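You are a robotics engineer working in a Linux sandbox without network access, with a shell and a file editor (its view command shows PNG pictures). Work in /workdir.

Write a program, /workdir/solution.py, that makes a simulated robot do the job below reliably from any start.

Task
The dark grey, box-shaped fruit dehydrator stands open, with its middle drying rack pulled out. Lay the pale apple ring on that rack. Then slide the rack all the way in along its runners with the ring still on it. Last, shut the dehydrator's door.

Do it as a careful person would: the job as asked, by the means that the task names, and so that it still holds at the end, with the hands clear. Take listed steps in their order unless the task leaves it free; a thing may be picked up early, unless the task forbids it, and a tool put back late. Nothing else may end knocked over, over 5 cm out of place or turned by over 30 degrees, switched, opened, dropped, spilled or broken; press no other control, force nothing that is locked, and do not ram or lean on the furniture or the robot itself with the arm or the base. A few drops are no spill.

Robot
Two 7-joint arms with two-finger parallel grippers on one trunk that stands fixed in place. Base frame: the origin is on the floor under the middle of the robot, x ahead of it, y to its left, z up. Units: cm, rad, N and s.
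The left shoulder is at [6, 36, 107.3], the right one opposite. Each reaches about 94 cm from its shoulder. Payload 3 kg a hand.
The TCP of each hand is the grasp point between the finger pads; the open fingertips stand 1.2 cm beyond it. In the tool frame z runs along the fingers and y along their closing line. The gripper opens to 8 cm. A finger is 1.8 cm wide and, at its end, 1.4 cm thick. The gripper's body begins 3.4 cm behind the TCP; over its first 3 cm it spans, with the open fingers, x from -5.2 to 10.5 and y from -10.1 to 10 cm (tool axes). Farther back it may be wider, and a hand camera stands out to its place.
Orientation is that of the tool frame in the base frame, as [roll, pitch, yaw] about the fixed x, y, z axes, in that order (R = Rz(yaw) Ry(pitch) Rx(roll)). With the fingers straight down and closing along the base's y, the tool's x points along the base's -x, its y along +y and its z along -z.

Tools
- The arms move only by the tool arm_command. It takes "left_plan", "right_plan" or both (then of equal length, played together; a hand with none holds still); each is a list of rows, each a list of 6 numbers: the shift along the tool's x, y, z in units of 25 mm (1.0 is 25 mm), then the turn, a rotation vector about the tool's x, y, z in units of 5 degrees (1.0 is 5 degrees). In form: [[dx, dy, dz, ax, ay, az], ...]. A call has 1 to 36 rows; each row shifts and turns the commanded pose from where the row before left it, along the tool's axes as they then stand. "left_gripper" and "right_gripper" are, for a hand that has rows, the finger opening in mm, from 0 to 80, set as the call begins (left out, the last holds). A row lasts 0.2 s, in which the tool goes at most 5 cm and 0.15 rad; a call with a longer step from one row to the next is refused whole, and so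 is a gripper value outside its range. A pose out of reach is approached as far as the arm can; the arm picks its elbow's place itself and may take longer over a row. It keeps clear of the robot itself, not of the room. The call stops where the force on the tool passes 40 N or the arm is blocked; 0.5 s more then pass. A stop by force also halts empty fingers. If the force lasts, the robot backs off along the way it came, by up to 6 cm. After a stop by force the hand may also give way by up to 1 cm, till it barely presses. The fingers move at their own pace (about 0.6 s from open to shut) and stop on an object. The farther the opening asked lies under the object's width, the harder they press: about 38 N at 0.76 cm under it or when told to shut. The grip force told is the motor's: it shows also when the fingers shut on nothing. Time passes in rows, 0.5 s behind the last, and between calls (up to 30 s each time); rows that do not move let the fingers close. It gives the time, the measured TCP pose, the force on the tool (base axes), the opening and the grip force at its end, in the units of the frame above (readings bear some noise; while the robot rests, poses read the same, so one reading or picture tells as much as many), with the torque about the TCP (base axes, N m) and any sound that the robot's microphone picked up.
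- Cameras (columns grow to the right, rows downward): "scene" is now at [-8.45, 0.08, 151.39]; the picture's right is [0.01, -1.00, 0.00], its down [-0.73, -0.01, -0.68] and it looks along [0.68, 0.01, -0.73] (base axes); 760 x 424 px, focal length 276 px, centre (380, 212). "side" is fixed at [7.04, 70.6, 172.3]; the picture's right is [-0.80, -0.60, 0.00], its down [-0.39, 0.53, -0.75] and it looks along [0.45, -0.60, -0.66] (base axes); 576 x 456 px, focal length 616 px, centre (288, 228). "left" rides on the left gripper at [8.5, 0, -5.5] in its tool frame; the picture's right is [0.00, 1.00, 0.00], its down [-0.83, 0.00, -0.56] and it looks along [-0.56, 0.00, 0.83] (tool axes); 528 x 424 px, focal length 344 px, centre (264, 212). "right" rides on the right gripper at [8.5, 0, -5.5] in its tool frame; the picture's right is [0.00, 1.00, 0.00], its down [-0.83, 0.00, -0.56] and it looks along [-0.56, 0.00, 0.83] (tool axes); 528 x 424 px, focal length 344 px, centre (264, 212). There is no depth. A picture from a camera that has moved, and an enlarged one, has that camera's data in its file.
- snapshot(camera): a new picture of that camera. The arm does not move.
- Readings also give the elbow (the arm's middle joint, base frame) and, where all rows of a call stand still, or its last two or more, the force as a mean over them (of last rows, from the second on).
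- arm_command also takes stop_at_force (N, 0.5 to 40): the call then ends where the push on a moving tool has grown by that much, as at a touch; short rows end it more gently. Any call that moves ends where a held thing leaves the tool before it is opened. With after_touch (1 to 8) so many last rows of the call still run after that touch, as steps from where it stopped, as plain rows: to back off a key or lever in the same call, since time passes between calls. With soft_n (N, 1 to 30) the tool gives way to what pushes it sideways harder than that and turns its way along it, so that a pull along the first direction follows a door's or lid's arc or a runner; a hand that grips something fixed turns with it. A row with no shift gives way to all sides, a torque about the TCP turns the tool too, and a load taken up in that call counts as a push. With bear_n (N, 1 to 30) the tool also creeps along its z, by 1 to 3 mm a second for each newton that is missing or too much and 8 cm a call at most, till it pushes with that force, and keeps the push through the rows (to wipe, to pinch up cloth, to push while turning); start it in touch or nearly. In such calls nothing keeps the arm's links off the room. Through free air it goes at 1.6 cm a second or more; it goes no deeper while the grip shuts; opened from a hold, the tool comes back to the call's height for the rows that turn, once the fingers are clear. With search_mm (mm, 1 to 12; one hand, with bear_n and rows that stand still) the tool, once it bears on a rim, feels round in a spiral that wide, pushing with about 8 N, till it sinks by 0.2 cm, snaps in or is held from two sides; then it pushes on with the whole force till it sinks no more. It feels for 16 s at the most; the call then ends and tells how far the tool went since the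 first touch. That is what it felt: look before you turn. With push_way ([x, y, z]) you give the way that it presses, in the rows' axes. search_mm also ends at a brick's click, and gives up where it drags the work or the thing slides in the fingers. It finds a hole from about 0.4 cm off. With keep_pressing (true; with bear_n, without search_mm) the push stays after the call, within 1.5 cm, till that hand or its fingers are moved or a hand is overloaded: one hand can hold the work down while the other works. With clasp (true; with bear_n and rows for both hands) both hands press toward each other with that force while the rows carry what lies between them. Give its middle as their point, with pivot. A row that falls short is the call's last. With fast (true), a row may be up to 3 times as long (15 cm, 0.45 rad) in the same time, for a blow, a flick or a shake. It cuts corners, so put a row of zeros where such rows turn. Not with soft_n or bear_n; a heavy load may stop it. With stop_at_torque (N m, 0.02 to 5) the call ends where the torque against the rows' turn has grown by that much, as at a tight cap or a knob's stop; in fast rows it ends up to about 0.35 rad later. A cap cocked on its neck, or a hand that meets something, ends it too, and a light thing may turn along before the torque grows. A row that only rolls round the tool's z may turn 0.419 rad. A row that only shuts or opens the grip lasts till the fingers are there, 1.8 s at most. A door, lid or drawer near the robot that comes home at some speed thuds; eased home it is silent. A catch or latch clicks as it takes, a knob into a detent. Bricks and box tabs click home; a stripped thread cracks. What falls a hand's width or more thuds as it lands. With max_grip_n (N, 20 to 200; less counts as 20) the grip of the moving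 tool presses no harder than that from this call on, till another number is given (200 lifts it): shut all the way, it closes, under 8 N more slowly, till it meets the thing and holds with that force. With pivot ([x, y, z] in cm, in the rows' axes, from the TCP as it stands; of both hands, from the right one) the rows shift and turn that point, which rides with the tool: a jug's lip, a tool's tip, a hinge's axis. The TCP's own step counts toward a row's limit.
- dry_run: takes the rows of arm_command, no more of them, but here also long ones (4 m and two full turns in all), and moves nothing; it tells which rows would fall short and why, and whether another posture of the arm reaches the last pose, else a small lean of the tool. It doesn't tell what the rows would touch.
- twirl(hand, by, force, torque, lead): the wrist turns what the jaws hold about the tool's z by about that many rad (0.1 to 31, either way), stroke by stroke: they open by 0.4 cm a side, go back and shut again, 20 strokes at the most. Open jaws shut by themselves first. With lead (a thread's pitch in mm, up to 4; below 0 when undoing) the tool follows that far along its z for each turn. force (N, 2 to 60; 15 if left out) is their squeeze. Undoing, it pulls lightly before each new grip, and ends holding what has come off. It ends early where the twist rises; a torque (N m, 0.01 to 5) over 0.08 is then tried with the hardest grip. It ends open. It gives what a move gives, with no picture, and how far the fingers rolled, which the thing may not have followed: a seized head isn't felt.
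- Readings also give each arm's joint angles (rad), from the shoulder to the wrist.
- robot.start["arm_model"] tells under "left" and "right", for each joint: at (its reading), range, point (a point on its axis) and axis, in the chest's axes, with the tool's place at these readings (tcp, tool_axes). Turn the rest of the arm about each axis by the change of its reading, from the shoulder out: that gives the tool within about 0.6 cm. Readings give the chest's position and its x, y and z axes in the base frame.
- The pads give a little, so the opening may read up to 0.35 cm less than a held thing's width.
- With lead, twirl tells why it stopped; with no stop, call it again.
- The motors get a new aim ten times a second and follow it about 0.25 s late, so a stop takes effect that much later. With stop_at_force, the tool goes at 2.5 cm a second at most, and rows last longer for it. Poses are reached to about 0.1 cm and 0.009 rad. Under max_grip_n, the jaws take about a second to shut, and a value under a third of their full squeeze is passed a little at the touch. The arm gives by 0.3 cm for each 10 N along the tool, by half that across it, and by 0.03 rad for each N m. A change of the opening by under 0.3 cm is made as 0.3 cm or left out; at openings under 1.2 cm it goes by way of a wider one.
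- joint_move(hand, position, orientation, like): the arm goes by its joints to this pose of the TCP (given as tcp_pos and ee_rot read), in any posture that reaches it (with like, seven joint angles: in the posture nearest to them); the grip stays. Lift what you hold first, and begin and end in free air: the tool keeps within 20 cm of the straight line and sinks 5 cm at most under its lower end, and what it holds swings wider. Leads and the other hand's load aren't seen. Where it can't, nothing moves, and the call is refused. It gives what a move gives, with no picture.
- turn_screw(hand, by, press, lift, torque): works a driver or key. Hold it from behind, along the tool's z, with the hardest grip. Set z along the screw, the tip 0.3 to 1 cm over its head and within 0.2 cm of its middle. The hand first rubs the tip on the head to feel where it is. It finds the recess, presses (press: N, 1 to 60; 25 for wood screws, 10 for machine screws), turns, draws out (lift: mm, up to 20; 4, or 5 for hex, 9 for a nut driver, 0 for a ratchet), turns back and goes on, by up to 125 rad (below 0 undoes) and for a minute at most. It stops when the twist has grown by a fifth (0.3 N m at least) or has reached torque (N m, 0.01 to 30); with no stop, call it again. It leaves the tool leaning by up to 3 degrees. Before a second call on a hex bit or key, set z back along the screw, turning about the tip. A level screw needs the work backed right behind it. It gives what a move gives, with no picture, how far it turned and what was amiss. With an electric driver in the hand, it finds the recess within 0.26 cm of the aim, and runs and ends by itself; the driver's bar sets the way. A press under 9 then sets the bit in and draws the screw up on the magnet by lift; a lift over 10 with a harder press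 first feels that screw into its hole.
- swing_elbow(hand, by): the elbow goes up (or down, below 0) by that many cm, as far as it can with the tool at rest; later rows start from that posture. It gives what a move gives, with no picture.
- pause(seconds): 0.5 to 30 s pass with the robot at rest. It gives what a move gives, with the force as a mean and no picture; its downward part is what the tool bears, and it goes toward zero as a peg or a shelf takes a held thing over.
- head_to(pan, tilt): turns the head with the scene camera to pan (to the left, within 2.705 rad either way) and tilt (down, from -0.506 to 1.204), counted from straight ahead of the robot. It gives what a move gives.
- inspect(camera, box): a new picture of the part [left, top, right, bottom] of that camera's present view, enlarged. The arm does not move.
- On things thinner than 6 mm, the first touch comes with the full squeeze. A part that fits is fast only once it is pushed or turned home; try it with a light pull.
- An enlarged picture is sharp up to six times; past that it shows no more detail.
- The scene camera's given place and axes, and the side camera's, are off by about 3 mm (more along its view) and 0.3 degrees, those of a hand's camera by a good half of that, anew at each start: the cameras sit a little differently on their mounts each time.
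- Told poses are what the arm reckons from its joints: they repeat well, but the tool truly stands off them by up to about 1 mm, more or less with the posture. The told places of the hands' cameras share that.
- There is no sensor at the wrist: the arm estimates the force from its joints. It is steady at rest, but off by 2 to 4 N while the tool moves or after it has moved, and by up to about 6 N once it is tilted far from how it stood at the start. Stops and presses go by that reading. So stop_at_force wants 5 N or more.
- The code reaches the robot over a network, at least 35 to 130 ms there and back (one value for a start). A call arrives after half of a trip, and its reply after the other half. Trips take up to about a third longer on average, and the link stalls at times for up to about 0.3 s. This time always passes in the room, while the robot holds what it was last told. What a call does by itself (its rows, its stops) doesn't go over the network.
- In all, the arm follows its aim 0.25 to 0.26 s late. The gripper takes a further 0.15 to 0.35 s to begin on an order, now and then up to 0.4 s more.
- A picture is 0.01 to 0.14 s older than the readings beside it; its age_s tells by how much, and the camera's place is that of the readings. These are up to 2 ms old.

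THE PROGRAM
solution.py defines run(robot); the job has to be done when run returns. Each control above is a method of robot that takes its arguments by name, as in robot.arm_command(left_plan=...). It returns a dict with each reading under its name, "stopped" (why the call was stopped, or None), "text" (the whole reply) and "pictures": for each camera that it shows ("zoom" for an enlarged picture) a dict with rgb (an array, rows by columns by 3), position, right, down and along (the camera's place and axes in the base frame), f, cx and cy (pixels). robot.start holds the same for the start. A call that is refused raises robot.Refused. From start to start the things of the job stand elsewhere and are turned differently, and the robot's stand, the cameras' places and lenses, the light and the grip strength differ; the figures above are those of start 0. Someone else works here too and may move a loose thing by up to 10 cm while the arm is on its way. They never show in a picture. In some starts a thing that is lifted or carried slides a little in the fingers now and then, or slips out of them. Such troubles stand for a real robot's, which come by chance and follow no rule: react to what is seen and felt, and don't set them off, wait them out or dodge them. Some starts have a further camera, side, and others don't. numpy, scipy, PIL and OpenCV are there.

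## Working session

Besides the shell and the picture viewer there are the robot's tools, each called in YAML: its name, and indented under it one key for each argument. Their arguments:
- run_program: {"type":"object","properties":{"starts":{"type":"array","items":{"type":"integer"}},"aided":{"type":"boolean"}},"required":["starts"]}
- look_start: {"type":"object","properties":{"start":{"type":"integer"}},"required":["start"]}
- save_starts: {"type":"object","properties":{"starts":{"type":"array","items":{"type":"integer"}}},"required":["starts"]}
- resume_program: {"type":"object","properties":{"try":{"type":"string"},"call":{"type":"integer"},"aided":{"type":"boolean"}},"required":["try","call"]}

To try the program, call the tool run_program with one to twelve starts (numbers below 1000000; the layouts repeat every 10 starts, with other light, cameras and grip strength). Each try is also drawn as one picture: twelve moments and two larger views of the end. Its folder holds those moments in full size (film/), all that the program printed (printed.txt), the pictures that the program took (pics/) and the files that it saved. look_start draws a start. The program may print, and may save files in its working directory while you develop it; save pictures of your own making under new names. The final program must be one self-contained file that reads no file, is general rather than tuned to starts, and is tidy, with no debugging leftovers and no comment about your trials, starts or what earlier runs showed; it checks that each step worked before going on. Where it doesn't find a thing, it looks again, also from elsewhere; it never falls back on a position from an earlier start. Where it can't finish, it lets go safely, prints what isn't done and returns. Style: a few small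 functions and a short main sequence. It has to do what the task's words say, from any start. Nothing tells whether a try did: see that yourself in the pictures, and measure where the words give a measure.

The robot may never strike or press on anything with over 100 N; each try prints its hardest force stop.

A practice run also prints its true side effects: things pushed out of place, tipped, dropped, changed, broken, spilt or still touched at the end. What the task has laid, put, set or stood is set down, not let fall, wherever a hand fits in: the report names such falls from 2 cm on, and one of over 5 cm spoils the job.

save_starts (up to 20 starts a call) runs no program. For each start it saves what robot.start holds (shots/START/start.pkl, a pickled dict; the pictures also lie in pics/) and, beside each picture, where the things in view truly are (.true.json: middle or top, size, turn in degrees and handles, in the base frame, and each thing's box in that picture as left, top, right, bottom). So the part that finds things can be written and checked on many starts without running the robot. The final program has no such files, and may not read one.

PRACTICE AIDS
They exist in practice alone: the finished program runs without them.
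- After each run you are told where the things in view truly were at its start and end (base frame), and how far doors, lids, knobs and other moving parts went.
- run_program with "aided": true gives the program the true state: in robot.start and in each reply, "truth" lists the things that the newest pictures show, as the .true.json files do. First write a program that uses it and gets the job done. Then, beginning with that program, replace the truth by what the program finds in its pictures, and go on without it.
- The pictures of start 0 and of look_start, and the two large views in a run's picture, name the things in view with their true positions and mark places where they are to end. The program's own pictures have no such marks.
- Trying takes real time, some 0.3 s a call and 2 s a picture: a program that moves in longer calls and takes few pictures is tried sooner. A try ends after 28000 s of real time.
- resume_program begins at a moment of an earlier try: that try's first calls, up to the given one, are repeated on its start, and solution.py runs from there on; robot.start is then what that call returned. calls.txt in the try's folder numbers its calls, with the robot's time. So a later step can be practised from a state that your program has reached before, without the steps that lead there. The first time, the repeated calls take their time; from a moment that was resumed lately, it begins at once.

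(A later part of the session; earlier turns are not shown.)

```bash
cd /workdir && ls && ls dev && wc -l dev/p*.py && cat dev/p1_head.py dev/p2_dryer.py
```

```text
dev
pics
runs
shots
solution.py
start0
summ.py
a1.py
a2.py
a3.py
base.py
build.sh
calib.py
core.py
dbg.py
fake.py
kin.py
lg.sh
mont.py
overlay.py
p1_head.py
p2_dryer.py
p3_ring.py
p4_arm.py
p5_bot.py
p6_steps.py
show.py
t2.py
t_arm.py
t_dryer.py
t_ring.py
t_ring2.py
  131 dev/p1_head.py
  100 dev/p2_dryer.py
   59 dev/p3_ring.py
  127 dev/p4_arm.py
   92 dev/p5_bot.py
  256 dev/p6_steps.py
  765 total
"""Lay the apple ring on the dehydrator's middle rack, slide the rack in and shut the door.

Lengths are in cm, angles in rad. The dehydrator's own frame has its origin at the foot of
the middle of its front, with x into it, y to its left and z up. Its state is the vector
(x, y, z, yaw, how far the rack is out, how far the door is open). A key of a route is
(x, y, z, heading, lean) of the tool, followed by the rack's and the door's state there.
"""
from contextlib import suppress
from functools import partial
from itertools import chain, product

import cv2
import numpy as np
from scipy.spatial.transform import Rotation

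OUT, SWING = 4, 5
HANDS = ("left", "right")
UP = np.array([0.0, 0.0, 1.0])

# The dehydrator as boxes: (what the box moves with, low corner, high corner).
PARTS = {
    "head": ("body", (0, -15, 24.15), (33.5, 15, 30.9)),
    "case": ("body", (1.6, -15, 0), (33.5, 15, 24.15)),
    "dial": ("body", (-2.8, -11, 25.2), (0, -7, 29.2)),
    "rack": ("rack", (2.35, -13.5, 10.05), (29, 13.5, 10.4)),
    "tab": ("rack", (2.0, -4, 10.2), (2.4, 4, 12.3)),
    "door": ("door", (0.2, -29.7, 0.6), (1.35, 0, 23.4)),
    "window": ("door", (0.1, -24.5, 5.8), (0.2, -5.4, 17.6)),
    "knob": ("door", (-3.0, -28.6, 10.1), (0, -25.4, 13.3)),
}
WORKTOP = ("body", (-9, -150, -8), (45, 150, 0))
HINGE = np.array([0.0, 15.0, 0.0])
AJAR = 0.45  # the door is swung this far, then pressed home
RACK_TOP, BOARD_TOP, DRYER_TOP = 10.4, 1.4, 31.0
RING_RADIUS, RING_THICK = 3.3, 0.7
RING_SEEN, DRYER_SEEN = 3.1, 0.22  # least scores that count as seen
# Where a hand looks from: (x, y, z, lean) in the dehydrator's frame.
FRONT_VIEWS = [(-30, -5, 44, 0.2), (-32, -10, 42, 0.2), (-24, 0, 38, 0.2)]
INSIDE_VIEWS = [(-18, 3, 25, 0.5), (-15, 0, 22, 0.5), (-20, -5, 28, 0.4)]
TABLE_VIEWS = [(-12, 38, 38, 0.2), (-14, 58, 40, 0.2), (-24, 0, 38, 0.2), (-12, -36, 38, 0.2), (0, 32, 40, 0)]

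# Spheres round the arm. Forearm: (back from the wrist, inward, radius). Others: (x, y, z, radius) in the tool frame.
FOREARM = [(38, 0, 7.5), (32, 0, 7), (25, 0, 6.3), (19, 3, 6.5), (13, 7, 5.2), (7, 8, 5.2), (0, 8, 5.5), (0, 0, 5.8)]
WRIST = [(8.5, 0, -5.5, 2.8), (-5, 0, -12.5, 3.3), (0, 0, -13, 4.8), (0, 0, -19, 5.2), (0, 0, -25, 5.2)]
TIPS = [(0, 4.4, 0, 1.2), (0, -4.4, 0, 1.2), (2.2, 0, 0, 1.2), (-2.2, 0, 0, 1.2), (0, 0, 0, 1.2)]  # fingers and ring
UNSOUND = 1000  # the cost of a route that cannot be driven


def LOG(*a):
    pass


class Trouble(Exception):
    """A step could not be done."""


# ---------------------------------------------------------------- geometry

def stack(*columns):
    return np.stack(np.broadcast_arrays(*columns), -1).astype(float)


def spin(points, angle):
    """Points (..., 3) turned about the vertical."""
    x, y, z = np.moveaxis(np.asarray(points, float), -1, 0)
    c, s = np.cos(angle), np.sin(angle)
    return stack(c * x - s * y, s * x + c * y, z)


def to_base(state, points, frame="body"):
    """Points of the body, the rack or the door in the base frame."""
    if frame == "rack":
        points = points - state[..., OUT, None] * [1, 0, 0]
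    if frame == "door":
        points = spin(points, -state[..., SWING]) + HINGE
    return spin(points, state[..., 3]) + state[..., :3]


def to_part(state, points, frame="body"):
    """The inverse of to_base."""
    points = spin(points - state[..., :3], -state[..., 3])
    if frame == "rack":
        points = points + state[..., OUT, None] * [1, 0, 0]
    if frame == "door":
        points = spin(points - HINGE, state[..., SWING])
    return points


def grid(*axes):
    return np.array(list(product(*axes)), float)


def project(pic, points):
    rel = points - pic["position"]
    depth = np.maximum(rel @ pic["along"], 1e-3)
    return np.stack([pic["cx"] + pic["f"] * (rel @ pic["right"]) / depth,
                     pic["cy"] + pic["f"] * (rel @ pic["down"]) / depth], -1)


def in_view(pic, points):
    pixels = project(pic, points)
    return ((pixels > 0) & (pixels < pic["rgb"].shape[1::-1])).all(-1)


def sample(image, pixels):
    """The image's values at pixels (..., 2); zero outside of it."""
    xy = np.clip(pixels - 0.5, -9, 9999).astype(np.float32).reshape(-1, pixels.shape[-2], 2)
    values = np.concatenate([cv2.remap(image, xy[i:i + 30000], None, cv2.INTER_LINEAR)
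                             for i in range(0, len(xy), 30000)])
    return values.reshape(pixels.shape[:-1] + image.shape[2:])


def lab(pic, blur):
    rgb = cv2.GaussianBlur(pic["rgb"].astype(np.float32) / 255, (0, 0), blur)
    return cv2.cvtColor(rgb, cv2.COLOR_RGB2Lab)


def pixels_per_cm(pic, point):
    return pic["f"] / max((point - pic["position"]) @ pic["along"], 5.0)


def climb(score, guess, spread, rounds, count=300):
    """Cross-entropy search for the highest score near a guess."""
    rng, mix = np.random.default_rng(0), np.diag(np.asarray(spread, float))
    best = [guess]
    for _ in range(rounds):
        trials = np.vstack([best[0], guess, guess + rng.standard_normal((count, len(mix))) @ mix])
        best = trials[np.argsort(-score(trials))[:count // 10]]
        guess = best.mean(0)
        mix = np.linalg.qr(np.vstack([(best - guess) / np.sqrt(1.2 * len(best)), 0.5 * mix]), "r")
    return best[0]

# ---------------------------------------------------------------- seeing the dehydrator

def gradient_tensor(image):
    """Per pixel: the sums over the channels of gx*gx, gx*gy and gy*gy."""
    gy, gx = np.gradient(np.atleast_3d(image), axis=(0, 1))
    return np.dstack([(gx * gx).sum(2), (gx * gy).sum(2), (gy * gy).sum(2)])


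def rough_states(pic):
    """For each worktop height, the state that best covers a speckled rack and a dark top."""
    colour = lab(pic, 0.8)
    xx, xy, yy = cv2.split(cv2.GaussianBlur(gradient_tensor(colour[..., 0]), (0, 0), 3))
    rough = np.sqrt(np.maximum((xx + yy) / 2 - np.hypot((xx - yy) / 2, xy), 0))
    colour = lab(pic, 2)
    grey = np.clip((22 - np.hypot(colour[..., 1], colour[..., 2])) / 10, 0, 1)
    speckled = grey * np.clip(rough / 1.2 - 0.4, 0, 1) * np.clip(colour[..., 0] / 15 - 1.5, 0, 1)
    dark = grey * np.clip((55 - colour[..., 0]) / 15, 0, 1) * np.clip(1.5 - rough, 0, 1)
    rack = grid([-14, -11, -5, 1], [-12, -9, 0, 9, 12], [RACK_TOP])
    around = np.r_[grid([-19], np.linspace(-12, 12, 5), [RACK_TOP]), grid([-12, -5], [-16.5, 16.5], [RACK_TOP])]
    top = grid([3, 16, 30], [-13, 0, 13], [DRYER_TOP])
    found = []
    for height in range(74, 99, 6):
        states = grid(np.arange(30, 105, 2.5), np.arange(-65, 66, 2.5), [height],
                      np.radians(np.arange(-72, 73, 9)), [18], [np.radians(110)])
        cover = [sample(image, project(pic, to_base(states[:, None], points))).mean(1)
                 for image, points in ((speckled, rack), (speckled, around), (dark, top))]
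        found.append(states[np.argmax(2 * cover[0] - cover[1] + cover[2])])
    return found


def hidden(state, points, eye):
    """Which points the dehydrator's solid parts hide from the eye."""
    blocked = np.zeros(len(points), bool)
    for frame, low, high in (PARTS[name] for name in ("head", "case", "rack", "door")):
        start = to_part(state, points, frame)
        way = to_part(state, eye, frame) - start + 1e-9
        way /= np.linalg.norm(way, axis=1, keepdims=True)
        hits = (np.array([low, high])[:, None] - start) / way
        enter, leave = hits.min(0).max(1), hits.max(0).min(1)
        blocked |= (leave > enter + 0.05) & (leave > 2.0)
    return blocked


def outline(state, pic):
    """For each frame, short pieces (n, 2, 3) of its parts' silhouettes that the camera sees."""
    pieces = {"body": [], "rack": [], "door": []}
    for name in ("head", "case", "rack", "tab", "door", "window"):
        frame, *bounds = PARTS[name]
        eye = to_part(state, pic["position"], frame)
        facing = [eye < bounds[0], eye > bounds[1]]
        for k, a, b in product(range(3), (0, 1), (0, 1)):
            i, j = (k + 1) % 3, (k + 2) % 3
            if facing[a][i] != facing[b][j]:
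                for along in np.arange(bounds[0][k] + 0.7, bounds[1][k] - 0.7, 1.0):
                    piece = np.zeros((2, 3))
                    piece[:, i], piece[:, j], piece[:, k] = bounds[a][i], bounds[b][j], (along, along + 0.1)
                    pieces[frame].append(piece)
    for frame, found in pieces.items():
        found = np.array(found)
        points = to_base(state, found[:, 0], frame)
        pieces[frame] = found[in_view(pic, points) & ~hidden(state, points, pic["position"])]
    return pieces


def edge_map(pic, state, blur):
    sigma = max(blur * pixels_per_cm(pic, to_base(state, 15 * UP)), 0.8)
    return gradient_tensor(lab(pic, sigma)) * sigma ** 2


def edge_score(pic, edges, pieces, states):
    """For each state, how well the outline's pieces lie along the picture's edges (0 to 1)."""
    ends = np.hstack([to_base(states[:, None, None], part, frame) for frame, part in pieces.items()])
    if ends.shape[1] < 10:
        return np.zeros(len(states))
    ends = project(pic, ends)
    way = ends[:, :, 1] - ends[:, :, 0]
    u, v = np.moveaxis(way / (np.linalg.norm(way, axis=2, keepdims=True) + 1e-9), 2, 0)
    xx, xy, yy = np.moveaxis(sample(edges, ends[:, :, 0]), 2, 0)
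    across = np.sqrt(np.abs(v * v * xx - 2 * u * v * xy + u * u * yy))
    along = np.sqrt(np.abs(u * u * xx + 2 * u * v * xy + v * v * yy))
    return (np.maximum(across - 2 * along, 0) / (across + 4)).mean(1)


def fit_dryer(pic, state, spread):
    """The state near this one whose outline fits the picture best, and how well it does."""
    for blur, share in ((1.0, 1.0), (0.45, 0.35), (0.2, 0.12)):
        score = partial(edge_score, pic, edge_map(pic, state, blur), outline(state, pic))
        state = climb(score, state, np.multiply(spread, share), 9)
    return state, score(state[None])[0]


def scan_joint(pic, state, index):
    """The state with the rack (OUT) or the door (SWING) where in its whole travel it fits the picture."""
    frame, values = ("rack", np.arange(0, 20.5, 0.25)) if index == OUT else ("door", np.arange(0, 2, 0.02))
    edges, states = edge_map(pic, state, 0.25), changed(state, index, values)
    scores = np.array([edge_score(pic, edges, {frame: outline(s, pic)[frame]}, s[None])[0] for s in states])
    if index == OUT:  # seen from above, the rack below fits as well as this one partly drawn out
        return states[np.argmax(scores > 0.7 * scores.max())]
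    return states[scores.argmax()]
```

```bash
cd /workdir && cat dev/p3_ring.py dev/p4_arm.py
```

```text
# ---------------------------------------------------------------- seeing the ring

def circle(radius, count):
    return spin([radius, 0, 0], np.arange(count) * 2 * np.pi / count)


def ring_rim(pic, centres, radius, count):
    """Points round the silhouette of discs whose undersides are centred at centres (n, 3)."""
    offsets = circle(radius, count)
    far_side = (centres - pic["position"]) @ offsets.T > -radius * RING_RADIUS
    return centres[:, None] + offsets + RING_THICK * far_side[..., None] * UP


def ringness(pic, centres):
    """For each place, how plainly an evenly pale yellow disc shows there: by its rim and by its hole."""
    colour = lab(pic, 0.8)
    tops = centres[:, None] + RING_THICK * UP
    flesh, rim, hole = (sample(colour, project(pic, points)) for points in (
        tops + np.r_[circle(2.6, 12), circle(1.7, 6)], ring_rim(pic, centres, 4.0, 16), tops + circle(0.35, 4)))
    light, red, yellow = flesh.mean(1).T
    pale = (light > 18) & (yellow > 0.1 * light) & (yellow < 0.55 * light) & (red < 0.3 * yellow)
    flesh, rim, hole = [np.linalg.norm((part - flesh.mean(1, keepdims=True)) * [0.5, 1, 1], axis=2)
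                        for part in (flesh, rim, hole)]
    return pale * np.array([np.sort(rim)[:, 3], 1.5 * hole.max(1)]) / (flesh.mean(1) + light / 60 + 0.2)


def fit_ring(pic, centre):
    """The ring's place from its rim. From close by, its size tells its distance too."""
    view = (centre - pic["position"]) / np.linalg.norm(centre - pic["position"])
    axes = np.array([[1, 0, 0], [0, 1, 0], 3 * view * (pixels_per_cm(pic, centre) > 8)])
    for blur, spread in ((0.25, 0.4), (0.07, 0.15)):
        colour = lab(pic, max(blur * pixels_per_cm(pic, centre), 0.6))

        def score(shifts):
            inner, outer = (sample(colour, project(pic, ring_rim(pic, centre + shifts @ axes, radius, 48)))
                            for radius in (RING_RADIUS - blur - 0.05, RING_RADIUS + blur + 0.05))
            return np.sqrt(np.linalg.norm(inner - outer, axis=2)).mean(1)
        centre = centre + climb(score, np.zeros(3), [spread] * 3, 8) @ axes
    return centre


def find_ring(pic, dryer):
    """The middle of the ring's underside, or None. It may lie on the table, board, rack or dehydrator."""
    places = [grid(np.arange(-14, 36, 0.4), np.arange(-75, 76, 0.4), [0, BOARD_TOP]),
              grid(np.arange(2, 28, 0.4) - dryer[OUT], np.arange(-14, 14.1, 0.4), [RACK_TOP]),
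              grid(np.arange(0, 34, 0.4), np.arange(-15, 15.1, 0.4), [DRYER_TOP])]
    centres = to_base(dryer, np.concatenate(places))
    score = np.concatenate([ringness(pic, part).min(0) for part in np.array_split(centres, 6)])
    score *= in_view(pic, centres)
    return fit_ring(pic, centres[score.argmax()]) if score.max() > RING_SEEN else None


def ring_on_rack(pic, dryer):
    """Whether the picture shows the ring lying on the rack."""
    centres = to_base(dryer, grid(np.arange(5, 26, 0.3), np.arange(-11, 11.1, 0.3), [RACK_TOP]), "rack")
    LOG("on_rack", ringness(pic, centres)[0].max())
    return ringness(pic, centres)[0].max() > 0.8 * RING_SEEN

# ---------------------------------------------------------------- planning routes

def tool_axes(heading, lean):
    """The tool's rotation with level jaws and the fingers leaning from straight down toward the heading."""
    c, s = np.cos(lean), np.sin(lean)
    return np.stack([spin(axis, heading) for axis in (stack(-c, 0, -s), stack(0, 1, 0 * c), stack(s, 0, -c))], -1)


def key(dryer, point, heading, lean, frame="body"):
    """A key from a point and a heading given in one of the dehydrator's frames."""
    heading = heading + dryer[..., 3] - (frame == "door") * dryer[..., SWING]
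    return stack(*to_base(dryer, np.asarray(point, float), frame).T, heading, lean, dryer[..., OUT], dryer[..., SWING])


def shifted(keys, back=0.0, up=0.0):
    """Keys drawn back along the fingers and raised."""
    heading, lean = keys[..., 3], keys[..., 4]
    out = back * np.sin(lean)
    return keys + stack(-out * np.cos(heading), -out * np.sin(heading), back * np.cos(lean) + up, 0, 0, 0, 0)


def changed(dryer, index, value):
    return stack(*(value if i == index else column for i, column in enumerate(dryer.T)))


class Arm:
    """An arm's kinematics, for many postures at once, with spheres that wrap its links."""

    def __init__(self, start, hand):
        model, chest = start["arm_model"][hand], np.array(start["chest axes"])
        self.at, self.limits = np.array(model["at"]), np.array(model["range"]).T
        self.limits[0, 3] = 0.55  # the elbow is straight a little below this
        self.points = np.array(model["point"]) @ chest + start["chest position"]
        self.axes = np.array(model["axis"]) @ chest
        self.tcp = np.array(model["tcp"]) @ chest + start["chest position"]
        self.tool = (np.array(model["tool_axes"]) @ chest).T
        wrist, inward = self.points[4], self.axes[5] * (1 if hand == "right" else -1)
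        fore = self.axes[4] * np.sign(self.axes[4] @ (wrist - self.points[3]))
        palm = grid([-5.2, 3.3], np.linspace(-10, 10, 7), [-3.4, -6.4, -9.4], [0])
        forearm, hand_parts = np.array(FOREARM), np.r_[palm, WRIST, TIPS]
        self.forearm = wrist - forearm[:, :1] * fore + forearm[:, 1:2] * inward
        self.hand = self.tcp + hand_parts[:, :3] @ self.tool.T
        self.radii = np.r_[forearm[:, 2], hand_parts[:, 3]]

    def forward(self, angles):
        """The TCP, the tool's axes, the Jacobian and the spheres' centres."""
        turn, shift = np.tile(np.eye(3), (len(angles), 1, 1)), np.zeros((len(angles), 3))
        points, axes, links = [], [], []
        for point, axis, angle in zip(self.points, self.axes, (angles - self.at).T):
            points.append(turn @ point + shift)
            axes.append(turn @ axis)
            turn = turn @ Rotation.from_rotvec(np.outer(angle, axis)).as_matrix()
            shift = points[-1] - turn @ point
            links.append((turn.transpose(0, 2, 1), shift[:, None]))
        tcp, axes = turn @ self.tcp + shift, np.stack(axes, 1)
        jacobian = np.dstack([np.cross(axes, tcp[:, None] - np.stack(points, 1)) / 100, axes])
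        spheres = np.hstack([self.forearm @ links[4][0] + links[4][1], self.hand @ links[6][0] + links[6][1]])
        return tcp, turn @ self.tool, jacobian.transpose(0, 2, 1), spheres

    def track(self, angles, keys):
        """Least joint motion to the keys: the angles, by how many cm they miss, the spheres' centres."""
        goal = tool_axes(keys[:, 3], keys[:, 4])
        for last in (False, False, True):
            tcp, axes, jacobian, spheres = self.forward(angles)
            twist = np.cross(axes, goal, axis=1).sum(2) / 2
            error = np.c_[(keys[:, :3] - tcp) / 100, twist]
            if last:
                return angles, np.linalg.norm(error * [100, 100, 100, 30, 30, 30], axis=1), spheres
            pull = np.linalg.solve(jacobian @ jacobian.transpose(0, 2, 1) + 2e-4 * np.eye(6), error[..., None])
            angles = np.clip(angles + (jacobian * pull).sum(1).clip(-0.4, 0.4), *(self.limits + [[0.08], [-0.08]]))

    def swivel(self, angles, key, amounts):
        """Postures that hold the tool at the key with the shoulder turned by about these amounts."""
        for _ in range(4):
            angles = self.track(angles + np.outer(amounts / 2, np.eye(7)[0]), key[None])[0]
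        return angles


def clearance(dryer, keys, points, boxes):
    """How far points (n, m, 3) are outside of the nearest box, with rack and door as at the keys."""
    states = changed(changed(dryer, OUT, keys[:, 5]), SWING, keys[:, 6])[:, None]
    local = {frame: to_part(states, points, frame) for frame in ("body", "rack", "door")}
    nearest = np.hypot(points[..., 0] + 16, points[..., 1]) - 8  # the robot's own neck
    for frame, low, high in boxes:
        outside = np.maximum(low - local[frame], local[frame] - high)
        nearest = np.minimum(nearest, np.linalg.norm(outside.clip(0), axis=2) + outside.max(2).clip(None, 0))
    return nearest


def rehearse(arm, angles, dryer, routes, boxes, pushing):
    """For routes (n, keys, 7) begun at angles (n, 7): a cost for tightness and strain, and which can be driven."""
    cost, sound = np.zeros(len(routes)), np.ones(len(routes), bool)
    for first, second in zip(routes.transpose(1, 0, 2), routes.transpose(1, 0, 2)[1:]):
        length = np.linalg.norm((second - first)[:, :5] * [1, 1, 1, 25, 25], axis=1)
        room, miss = np.full((len(routes), len(arm.radii)), np.inf), np.zeros(len(routes))
        for share in np.linspace(0, 1, 2 + int(np.median(length) / 4))[1:]:
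            keys, before = first + share * (second - first), angles
            angles, error, spheres = arm.track(angles, keys)
            room = np.minimum(room, clearance(dryer, keys, spheres, boxes) - arm.radii)
            miss = np.maximum(miss, error)
            cost += 6 * ((angles - before) ** 2).max(1)
        body, tips = room[:, :-len(TIPS)].min(1), room[:, -len(TIPS):].min(1)
        strain = ((0.4 - np.abs(angles[:, None] - arm.limits).min(1)).clip(0) ** 2).sum(1)
        cost += (3.5 - body).clip(0) ** 2 + 8 * miss + 40 * strain
        cost += (2.5 - room[:, -1]).clip(0) ** 2 if pushing else 3 * (3.5 - tips).clip(0) ** 2
        sound &= (body > 0.3) & (miss < 0.6)
    return cost, sound


def plan(bot, hand, route, guess, spread, swivel=0.0, avoid=(), pushing=False):
    """Choose the free numbers of route(*numbers) -> (keys, cost) and, within swivel, the first posture.

    Gives the cost (UNSOUND or more if the route cannot be driven), that posture and the keys.
    """
    arm, here = bot.arms[hand], bot.key(hand)

    def judge(trials):
        keys, cost = route(*trials.T[1:])
        routes = np.stack(np.broadcast_arrays(here, *keys), 1)
        turn = np.where(np.abs(trials[:, 0]) < 0.35, 0, trials[:, 0])
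        postures = arm.swivel(bot.angles(hand), here, turn)
        effort, sound = rehearse(arm, postures, bot.dryer, routes, [*PARTS.values(), WORKTOP, *avoid], pushing)
        return cost + effort + 4 * np.abs(turn) + UNSOUND * ~sound, postures, routes[:, 1:]
    best = climb(lambda trials: -judge(trials)[0], np.r_[0, guess], np.r_[swivel, spread], 7, 150)
    LOG("   option", hand, judge(best[None])[0][0], best.round(2))
    return [result[0] for result in judge(best[None])]
```

```bash
cd /workdir && cat dev/p5_bot.py dev/p6_steps.py
```

```text
# ---------------------------------------------------------------- driving the robot

class Bot:
    """The robot with its latest readings and the latest state of the dehydrator."""

    def __init__(self, robot):
        self.robot, self.reading, self.dryer = robot, robot.start, None
        self.arms = {hand: Arm(robot.start, hand) for hand in HANDS}

    def angles(self, hand):
        return np.array(self.reading[hand + "_joint angles"])

    def gap(self, hand):
        return self.reading[hand + "_finger_gap"]

    def axes(self, hand):
        return Rotation.from_euler("xyz", self.reading[hand + "_ee_rot"]).as_matrix()

    def key(self, hand):
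        axes = self.axes(hand)
        heading, lean = np.arctan2(-axes[0, 1], axes[1, 1]), np.arctan2(-axes[2, 0], -axes[2, 2])
        joints = (0, 0) if self.dryer is None else self.dryer[OUT:]
        return np.r_[self.reading[hand + "_tcp_pos"], heading, lean, joints]

    def command(self, hand, rows, **options):
        self.reading = self.robot.arm_command(**{hand + "_plan": rows}, **options)
        return not self.reading["stopped"]

    def follow(self, hand, keys, step=2.5, **options):
        """Move through the keys at step cm a row. False if the move was stopped or fell short."""
        poses = [self.key(hand)]
        for goal in keys:
            way = goal - poses[-1]
            count = int(np.ceil(max(np.linalg.norm(way[:3]) / step, np.linalg.norm(way[3:5]) / 0.09, 1)))
            poses += list(np.linspace(poses[-1], goal, count + 1)[1:])
        poses = np.array(poses)
        axes = np.r_[[self.axes(hand)], tool_axes(poses[1:, 3], poses[1:, 4])]
        shifts = np.einsum("nij,ni->nj", axes[:-1], np.diff(poses[:, :3], axis=0))
        turns = Rotation.from_matrix(axes[:-1].transpose(0, 2, 1) @ axes[1:]).as_rotvec(degrees=True)
        rows = np.c_[shifts / 2.5, turns / 5].tolist()
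        done = all(self.command(hand, rows[i:i + 36], **options) for i in range(0, len(rows), 36))
        return done and np.linalg.norm((self.key(hand) - poses[-1])[:3]) < 1.5

    def move(self, hand, keys, step=2.5, **options):
        if not self.follow(hand, keys, step, **options):
            raise Trouble(f"the {hand} hand did not get where it was sent")

    def touch(self, hand, goal, force, step):
        """Creep toward the goal. True if something was felt on the way."""
        self.follow(hand, [goal], step, stop_at_force=force)
        return bool(self.reading["stopped"])

    def jaws(self, hand, mm):
        """Open or shut the fingers gently."""
        if abs(self.gap(hand) - mm / 10) > 0.2:
            self.command(hand, [[0.0] * 6] * 6, max_grip_n=20, **{hand + "_gripper": mm})

    def take_posture(self, hand, angles):
        """Swing the elbow to about this posture of the present pose."""
        self.reading = self.robot.joint_move(hand=hand, position=list(self.reading[hand + "_tcp_pos"]),
                                             orientation=list(self.reading[hand + "_ee_rot"]), like=angles.tolist())

    def picture(self, camera):
        return self.robot.snapshot(camera=camera)["pictures"][camera]


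def park(bot):
    """Bring the hands high up to their own sides, out of the head camera's view."""
    for hand, side in zip(HANDS, (1, -1)):
        here = bot.key(hand)
        rest = np.r_[32, 50 * side, 130, 0, 0, here[5:]]

        def route(back, up):
            return [shifted(here, np.abs(back), np.abs(up)), rest], (back ** 2 + up ** 2) / 200
        if np.linalg.norm(here - rest) > 2:
            bot.move(hand, [rest] if bot.dryer is None else plan(bot, hand, route, [0, 0], [12, 12])[2], step=3)


def prepare(bot, route, guess, spread, **options):
    """Park, plan the route for both hands and get the better one ready. Gives that hand and the keys."""
    park(bot)
    for swivel in (0.7, 0.0, 1.0, 0.0):
        plans = {hand: plan(bot, hand, route, guess, spread, swivel, **options) for hand in HANDS}
        hand = min(plans, key=lambda name: plans[name][0])
        cost, posture, keys = plans[hand]
        if np.abs(posture - bot.angles(hand)).max() > 0.1:
            bot.take_posture(hand, posture)
        elif cost < UNSOUND:
            return hand, list(keys)
    raise Trouble("no arm has a clear way there")


# ---------------------------------------------------------------- looking for things

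def head_picture(bot, pan):
    park(bot)
    bot.reading = bot.robot.head_to(pan=float(pan), tilt=0.7)
    return bot.picture("scene")


def hand_pictures(bot, views):
    """Pictures by either hand from about these views, as far as they can be reached."""
    for *point, lean in views:
        def route(x, y, z, heading):
            view = key(bot.dryer, np.add(point, stack(x, y, z)), heading, lean)
            return [view], (x * x + y * y + z * z) / 8 + 8 * heading ** 2
        with suppress(Trouble):
            hand, keys = prepare(bot, route, [0, 0, 0, 0], [3, 3, 2, 0.2])
            bot.move(hand, keys, step=3, **{hand + "_gripper": 80})
            yield bot.picture(hand)


def survey(bot, joint=None):
    """Measure the dehydrator from close by; joint names a part that may be anywhere. Gives the picture."""
    for doubt, pic in enumerate(hand_pictures(bot, FRONT_VIEWS), 1):
        guess = bot.dryer if joint is None else scan_joint(pic, bot.dryer, joint)
        state, quality = fit_dryer(pic, guess, np.multiply([1, 1, 1, 0.03, 0.4, 0.02], doubt))
        if quality > DRYER_SEEN:
            bot.dryer = state
            return pic
    raise Trouble("the dehydrator could not be made out from close by")


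def find_dryer(bot):
    for pan in (0.0, 0.5, -0.5):
        pic = head_picture(bot, pan)
        fits = [fit_dryer(pic, state, [2, 2, 2, 0.08, 0.5, 0.08]) for state in rough_states(pic)]
        state, quality = max(fits, key=lambda fit: fit[1])
        if quality > DRYER_SEEN:
            bot.dryer = state
            return survey(bot)
    raise Trouble("the dehydrator was not found")


def table_pictures(bot):
    """Two rounds of pictures that may show the ring: from the head, then from over the table."""
    for _ in range(2):
        yield head_picture(bot, np.arctan2(*to_base(bot.dryer, 1.5 * HINGE)[1::-1]))
        yield from hand_pictures(bot, TABLE_VIEWS)


# ---------------------------------------------------------------- laying the ring

def ring_route(dryer, ring, blocked):
    """Keys: high over the ring, close over it, grasp, lifted, three across the door, over the rack, laid.

    The ring stays over the table or the rack as far as it can. Blocked headings are shunned.
    """
    x, y, z = to_part(dryer, ring)

    def route(heading, lean, lay_heading, lay_x, lay_y, cross_x, cross_z, cross_lean):
        lean, lay_heading = lean.clip(0, 0.5), lay_heading.clip(-0.8, 0.8)
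        lay_x, lay_y = lay_x.clip(8, 12), lay_y.clip(-6, 6)
        tip = 1.2 * np.cos(lean) + 0.9 * np.sin(lean)
        grasp = key(dryer, stack(x, y, z + tip), heading, lean)
        lay = key(dryer, stack(lay_x, lay_y, RACK_TOP + tip), lay_heading, lean, "rack")
        keys = [shifted(grasp, back=max(24 - z, 12)), shifted(grasp, back=8), grasp, shifted(grasp, up=4),
                key(dryer, stack(cross_x, y, np.maximum(cross_z, z + 5)), heading, cross_lean),
                key(dryer, stack(cross_x, np.minimum(y, 10), cross_z), lay_heading, cross_lean),
                key(dryer, stack(lay_x - 1, lay_y, cross_z - 3), lay_heading, cross_lean, "rack"),
                shifted(lay, up=3), lay]
        cost = 25 * lean ** 2 + 8 * (cross_lean - lean) ** 2 + (lay_y ** 2 + (cross_z - 27) ** 2 / 2) / 20
        cost += (cross_x + 2).clip(None, 0) ** 2 / 4
        return keys, cost + sum(40 * np.cos(grasp[:, 3] - other) ** 8 for other in blocked)
    return route


def close_in(bot, hand, keys, ring):
    """Come down over the ring, looking again at each stop. Gives the grasp key, or None if the ring is gone."""
    high, close, grasp = keys
    drift = np.zeros(7)
    for stops in ([high], [close], [shifted(grasp, back=6), shifted(grasp, up=2)]):
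        guard = {} if stops[0] is high else {"stop_at_force": 8}
        if not bot.follow(hand, stops + drift, **guard):
            return None
        seen = find_ring(bot.picture(hand), bot.dryer)
        if seen is None or np.linalg.norm((seen - ring)[:2] - drift[:2]) > (2 if guard else 3.5):
            return None
        drift[:3] = seen - ring
    return grasp + drift


def holding(bot, hand):
    return bot.gap(hand) > RING_RADIUS


def grip_ring(bot, hand, grasp, blocked):
    """Feel for the surface under the ring and shut on its rim. A heading that doesn't get down is noted."""
    bot.move(hand, [shifted(grasp, up=1.8)], step=1)
    bot.touch(hand, shifted(grasp, up=-0.9), force=6, step=0.25)
    if bot.key(hand)[2] > grasp[2] + 0.55:
        blocked.append(grasp[3])
        return False
    bot.move(hand, [shifted(bot.key(hand), up=0.08)])
    bot.jaws(hand, 25)
    return -1.1 < bot.gap(hand) - 2 * RING_RADIUS < 0.3


def carry_ring(bot, hand, keys):
    """Take the ring through the keys and set it down at the last. False if it is lost or had to go back."""
    trail = [bot.key(hand)]
    for stop in keys[:-1]:
        arrived = bot.follow(hand, [stop])
        if not holding(bot, hand):
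            return False
        if not arrived:
            bot.follow(hand, trail[::-1], step=1)
            return False
        trail.append(stop)
    bot.touch(hand, shifted(keys[-1], up=-1.2), force=6, step=0.3)
    return holding(bot, hand)


def move_ring(bot, ring, blocked):
    """One try at bringing the ring to the rack. Gives whether it was set down, and the hand's last picture."""
    x, y, _ = to_part(bot.dryer, ring)
    clutter = ("body", (x + 3, y + 9, 0), (x + 60, y + 60, 32))  # other things may stand behind the ring
    hand, keys = prepare(bot, ring_route(bot.dryer, ring, blocked), [0, 0.15, -0.2, 8, 1, -5, 33, 0.3],
                         [0.7, 0.2, 0.4, 1, 2, 3, 3, 0.2], avoid=[clutter])
    bot.jaws(hand, 80)
    grasp = close_in(bot, hand, keys[:3], ring)
    laid = (grasp is not None and grip_ring(bot, hand, grasp, blocked)
            and carry_ring(bot, hand, [shifted(grasp, up=4), *keys[4:]]))
    bot.jaws(hand, 80)
    here = bot.key(hand)
    if here[2] < bot.dryer[2] + 20:
        bot.move(hand, [shifted(here, up=2), shifted(here, back=8, up=2)], step=1.5)
    return laid, bot.picture(hand)


def lay_ring(bot):
    tries, blocked = 8, []
    for pic in table_pictures(bot):
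        while tries and (ring := find_ring(pic, bot.dryer)) is not None:
            laid, pic = move_ring(bot, ring, blocked)
            if laid and ring_on_rack(pic, bot.dryer):
                return
            tries -= 1
        if not tries:
            raise Trouble("the apple ring could not be brought to the rack")
    raise Trouble("the apple ring was not found")


# ---------------------------------------------------------------- rack and door

def fingertip_reach(heading, lean):
    """How far the shut fingertips stand ahead of the TCP toward an upright face."""
    return (1.2 * np.sin(lean) + 0.9 * np.cos(lean)) * np.cos(heading) + 1.2 * np.abs(np.sin(heading))


def press_home(bot, hand, keys):
    """Push with shut fingers along keys: above, start, ..., near, home, back. True if a stop is felt at home."""
    above, start, *stroke, home, back = keys
    bot.move(hand, [above], step=3, **{hand + "_gripper": 0})
    bot.move(hand, [start], step=2)
    bot.follow(hand, stroke, stop_at_force=12)
    beyond = home + (home - back) * 1.5 / np.linalg.norm(home - back)
    felt = bot.touch(hand, beyond, force=8, step=0.15) and np.linalg.norm((bot.key(hand) - home)[:3]) < 1.5
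    bot.move(hand, [bot.key(hand) + back - home], step=1.5)
    return felt


def push_rack(bot):
    """Push the rack in by its tab. True if its stop was felt."""
    dryer = bot.dryer

    def route(heading, first_lean, last_lean):
        def at(out, gap, lean):
            point = stack(PARTS["tab"][1][0] - fingertip_reach(heading, lean) - gap, 0, 11.5)
            return key(changed(dryer, OUT, out), point, heading, lean, "rack")
        start, near = at(dryer[OUT], 3.5, first_lean.clip(0.5)), at(min(1.8, dryer[OUT]), 0, last_lean)
        keys = [shifted(start, up=16), start, near, at(0, 0, last_lean), at(0, 8, last_lean)]
        return keys, 10 * heading ** 2 + 4 * (first_lean - last_lean) ** 2
    felt = press_home(bot, *prepare(bot, route, [0, 0.9, 1.1], [0.2, 0.2, 0.12], pushing=True))
    bot.dryer = changed(dryer, OUT, 0) if felt else dryer
    return felt


def slide_rack_in(bot):
    survey(bot)
    for _ in range(3):
        felt = push_rack(bot)
        pic = survey(bot, OUT)
        if felt and bot.dryer[OUT] < 0.8:
            if any(ring_on_rack(view, bot.dryer) for view in chain([pic], hand_pictures(bot, INSIDE_VIEWS))):
                return
            raise Trouble("the apple ring is no longer seen on the rack")
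    raise Trouble("the rack does not go all the way in")


def swing_door(bot):
    """Swing the door most of the way with the fingers hanging over its top edge."""
    dryer = bot.dryer

    def route(first, last, lean, radius):
        def at(share, gap):
            state = changed(dryer, SWING, dryer[SWING] + share * (AJAR - dryer[SWING]))
            point = stack(-1.3 - gap, -radius.clip(15, 26), 22)
            return key(state, point, first + share * (last - first) + state[SWING], lean, "door")
        arc = [at(share, 0) for share in np.linspace(0, 1, 7)]
        keys = [shifted(at(0, 4), up=10), at(0, 4), *arc, shifted(arc[-1], up=6)]
        return keys, 4 * lean ** 2 + (radius - 24) ** 2 / 30
    hand, (above, start, *arc, _) = prepare(bot, route, [0, 0, 0, 24], [0.7, 0.7, 0.15, 3], pushing=True)
    bot.move(hand, [above], step=3, **{hand + "_gripper": 0})
    bot.move(hand, [start], step=1.5)
    if bot.follow(hand, arc, stop_at_force=12):
        bot.dryer = changed(dryer, SWING, AJAR)
    bot.move(hand, [shifted(bot.key(hand), up=6)], step=1.5)


def press_door(bot):
    """Press the door shut by the face of its knob. True if its stop was felt."""
    dryer = bot.dryer

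    def route(heading, lean):
        def at(swing, gap):
            point = stack(PARTS["knob"][1][0] - fingertip_reach(heading, lean) - gap, -27, 11.9)
            return key(changed(dryer, SWING, swing), point, heading + swing / 2, lean, "door")
        start, near = at(dryer[SWING], 4), min(0.07, dryer[SWING])
        keys = [shifted(start, up=16), start, at((dryer[SWING] + near) / 2, 0), at(near, 0), at(0, 0), at(0, 6)]
        return keys, 20 * heading ** 2 + 10 * (lean - 0.8) ** 2
    felt = press_home(bot, *prepare(bot, route, [0, 0.8], [0.2, 0.15], pushing=True))
    bot.dryer = changed(dryer, SWING, 0) if felt else dryer
    return felt


def shut_door(bot):
    for _ in range(5):
        felt = swing_door(bot) if bot.dryer[SWING] > AJAR + 0.25 else press_door(bot)
        survey(bot, SWING)
        if felt and bot.dryer[SWING] < 0.04:
            return
    raise Trouble("the door does not shut")


def run(robot):
    bot = Bot(robot)
    steps = [find_dryer, lay_ring, slide_rack_in, shut_door]
    try:
        while steps:
            steps[0](bot)
            steps.pop(0)
    except (Trouble, robot.Refused) as trouble:
        print(f"Not done: {', '.join(step.__name__ for step in steps)}: {trouble}")
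    with suppress(Trouble, robot.Refused):
        park(bot)
```

```bash
cd /workdir && ls runs && cat dev/lg.sh dev/dbg.py dev/build.sh && for s in 12 13 15 17 18; do grep -n -i "thud" runs/009_start$s/*.txt | cut -c1-400; done
```

```text
002_start0
003_start0
003_start1
003_start2
003_start3
003_start4
003_start5
003_start6
003_start7
003_start8
003_start9
004_start0
005_start0
006_start0
007_start0
007_start1
008_start1
009_start12
009_start13
009_start14
009_start15
009_start16
009_start17
009_start18
009_start19
# lg.sh DIR [from-pattern]: compact log
sed -n "/${2:-.}/,\$p" runs/$1/log.txt | grep -v option | sed -E 's/ q \[[^]]*\]//; s/arm_c //; s/array\(|np.float64//g; s/stopped in row ([0-9]+) \([a-z]+ hand\): (the force on the tool changed by as much as was asked)?/STOP\1 /; s/ +/ /g; s/\{.camera.: .([a-z]+).\}/\1/' | cut -c1-${W:-150}


# ---- debug wrapper
import re, time, traceback, pickle
np.set_printoptions(suppress=True, precision=2, linewidth=200)
_F = open("log.txt", "w")
_G = {"n": 0}
def LOG(*a):
    print(*a, file=_F, flush=True)
def _wrap(name, show):
    f = globals()[name]
    def g(*a, **k):
        t = time.time(); r = f(*a, **k)
        LOG(name, show(a, r), "%.1fs" % (time.time() - t)); return r
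    globals()[name] = g
_wrap("fit_dryer", lambda a, r: (r[0] * [1, 1, 1, 57.3, 1, 57.3], round(r[1], 2)))
_wrap("scan_joint", lambda a, r: r[4:] * [1, 57.3])
_wrap("find_ring", lambda a, r: r if r is None else (r, to_part(a[1], r)))
def _enter(name):
    f = globals()[name]
    def g(*a, **k):
        LOG(">>", name); r = f(*a, **k); LOG("<<", name, r if isinstance(r, (bool, np.bool_)) else ""); return r
    globals()[name] = g
for _n in "survey close_in grip_ring carry_ring push_rack swing_door press_door".split():
    _enter(_n)
class _Spy:
    def __init__(s, robot): s.r = robot; s.start = robot.start; s.Refused = robot.Refused
    def __getattr__(s, name):
        def call(**k):
            _G["n"] += 1
            r = getattr(s.r, name)(**k)
            if name in ("arm_command", "joint_move"):
                h = k.get("hand") or ("left" if "left_plan" in k else "right")
                snd = re.findall(r"heard[^\n]*", r["text"])
                LOG("  #%d t%.0f" % (_G["n"], r["time"]), name[:5], h[0], len(k.get(h + "_plan", [])), np.array(r[h + "_tcp_pos"]), "q", np.array(r[h + "_joint angles"]),
                    "F", np.array(r[h + "_ft_force"]).round(1), "gap", r[h + "_finger_gap"], "gf", r[h + "_grasp_force"], r["stopped"] or "", *snd)
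            else:
                LOG("  #%d" % _G["n"], name, k)
                if "pictures" in r and r["pictures"]:
                    pickle.dump(r["pictures"], open("pic%03d.pkl" % _G["n"], "wb"))
            return r
        return call
_run = run
def run(robot):
    _run(_Spy(robot))
cd /workdir; cat dev/p[1-6]_*.py > dev/core.py
if [ "$1" = dbg ]; then cat dev/core.py dev/dbg.py > solution.py; else cp dev/core.py solution.py; fi
runs/009_start12/log.txt:88:  #45 t144 arm_c r 22 [58.88  0.01 97.59] q [-1.26 -0.88  1.82  2.31 -0.28 -0.17  1.31] F [-1.  -1.1 -0.4] gap 0.0 gf 27.9 stopped in row 13 (right hand): the force on the tool changed by as much as was asked; the commanded pose now lies on the row's line, as far along as the tool got heard: thud
runs/009_start13/log.txt:70:  #36 t108 arm_c l 23 [58.84  0.26 97.49] q [-1.27 -0.86  1.86  2.32 -0.09 -0.18  1.13] F [-2.3  1.3 -2.2] gap 0.0 gf 18.4 stopped in row 14 (left hand): the force on the tool changed by as much as was asked; the commanded pose now lies on the row's line, as far along as the tool got heard: thud
runs/009_start15/log.txt:108:  #55 t174 arm_c r 23 [58.86 10.15 97.64] q [-1.32 -0.9   1.93  2.02 -0.52  0.07  1.59] F [-5.6  1.3 -3.8] gap 0.0 gf 33.8 stopped in row 13 (right hand): the force on the tool changed by as much as was asked; the commanded pose now lies on the row's line, as far along as the tool got heard: thud
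runs/009_start17/log.txt:88:  #45 t143 arm_c r 23 [58.87  0.1  97.27] q [-1.27 -0.89  1.82  2.3  -0.33 -0.18  1.36] F [-6.6  1.   2. ] gap 0.0 gf 23.8 stopped in row 11 (right hand): the force on the tool changed by as much as was asked; the commanded pose now lies on the row's line, as far along as the tool got heard: thud
runs/009_start18/log.txt:70:  #36 t112 arm_c l 23 [70.09 13.16 97.35] q [-1.51 -1.3   1.79  1.93  0.1   0.53  1.47] F [-1.5  2.1  1.4] gap 0.0 gf 18.3 stopped in row 14 (left hand): the force on the tool changed by as much as was asked; the commanded pose now lies on the row's line, as far along as the tool got heard: thud
```

```bash
cd /workdir && W=170 sh dev/lg.sh 009_start12 'push_rack' | head -30; echo; W=170 sh dev/lg.sh 009_start16 'push_rack' | head -14; cat runs/009_start12/calls.txt | sed -n 42,48p | cut -c1-300
```

```text
>> push_rack
 #41 t122 r 16 [ 32.11 -50.04 130. ] F [-0.3 2.3 -0.2] gap 7.99 gf 0.0 
 #42 t130 r 18 [ 37.47 -0.19 113.29] F [ 0.3 -1.5 0. ] gap 0.0 gf 27.9 
 #43 t132 r 8 [37.59 -0.12 97.59] F [0.8 0. 0.5] gap 0.0 gf 27.8 
 #44 t140 r 8 [57.56 0.03 97.58] F [ 1. -1.2 -0.6] gap 0.0 gf 27.7 
 #45 t144 r 22 [58.88 0.01 97.59] F [-1. -1.1 -0.4] gap 0.0 gf 27.9 STOP13 ; the commanded pose now lies on the row's line, as far along as the tool got heard: thud
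 #46 t145 r 6 [50.9 -0.04 97.64] F [ 2.2 -0.1 -0.7] gap 0.0 gf 27.9 
<< push_rack True
>> survey
 #47 t152 r 24 [ 32.32 -50.2 129.86] F [ 0.8 2.7 -0.5] gap 0.0 gf 28.0 
 #48 t158 r 16 [ 28.97 -5.24 130.08] F [ 0.4 -0.2 -0.7] gap 7.99 gf 0.0 
 #49 snapshot right
scan_joint [ 0. 109.74] 0.8s
fit_dryer ([ 58.91, -0.02, 86.02, 0.3 , 0.19, 109.99]), (0.45)) 1.7s
<< survey 
on_rack 3.5328091474888152
>> swing_door
 #50 t163 r 16 [ 32.33 -50.03 129.98] F [ 0.8 1.2 -0.9] gap 7.99 gf 0.0 
 #51 t173 l 22 [ 38.04 28.03 118.02] F [-0.5 1.1 -2.7] gap 0.0 gf 20.6 
 #52 t175 l 7 [ 38.14 27.97 107.96] F [0. 1.8 0.3] gap 0.0 gf 21.5 
 #53 t191 l 20 [ 47.44 -6.02 108.01] F [ 1.1 2.5 -0.2] gap 0.0 gf 21.5 
 #54 t193 l 4 [ 47.46 -6.05 114.03] F [ 1.6 0.7 -2.4] gap 0.0 gf 20.8 
<< swing_door 
>> survey
 #55 t199 l 21 [ 32.12 50.13 130.18] F [ 0. 0.6 -1.8] gap 0.0 gf 20.7 
 #56 t204 r 15 [ 29.05 -5.21 130.09] F [-0.6 0.3 -1.3] gap 7.99 gf 0.0 
 #57 snapshot right
scan_joint [ 0.19 24.07] 0.9s
fit_dryer ([58.9 , -0.05, 86. , 0.18, 0.39, 24.31]), (0.37)) 1.3s
<< survey 

>> push_rack
 #32 t91 r 18 [ 32.17 -50.06 130.09] F [0.3 1.3 0.7] gap 8.0 gf 0.0 
 #33 t99 l 18 [ 54.69 5.3 112.97] F [-0.1 0.6 3. ] gap 0.0 gf 23.5 
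 #34 t101 l 8 [54.85 5.22 97.04] F [-1. -0.2 2.2] gap 0.0 gf 23.8 
 #35 t110 l 8 [68.85 19.22 97.15] F [-1.8 -1.8 2.4] gap 0.0 gf 23.9 
 #36 t114 l 23 [70. 20.2 97.12] F [-0.9 -0.3 3.2] gap 0.0 gf 23.4 STOP16 ; the commanded pose now lies on the row's line, as far along as the tool got
 #37 t115 l 6 [64.34 14.54 97.13] F [-0.2 0.4 2.7] gap 0.0 gf 23.4 
<< push_rack True
>> survey
 #38 t122 l 23 [ 31.91 50.05 129.79] F [ 0.8 0.2 -0.7] gap 0.0 gf 24.1 
 #39 t128 r 17 [ 52.07 -4.67 129.65] F [-0.9 -0.8 -0.8] gap 8.0 gf 0.0 
 #40 snapshot right
scan_joint [ 0. 109.63] 0.8s
fit_dryer ([ 70.03, 20.35, 85.49, 45.17, 0.21, 110.1 ]), (0.4)) 2.6s
42 129.6 s arm_command
43 131.8 s arm_command
44 140.4 s arm_command
45 143.7 s arm_command
46 145.4 s arm_command
47 152.1 s arm_command
48 157.6 s arm_command
```

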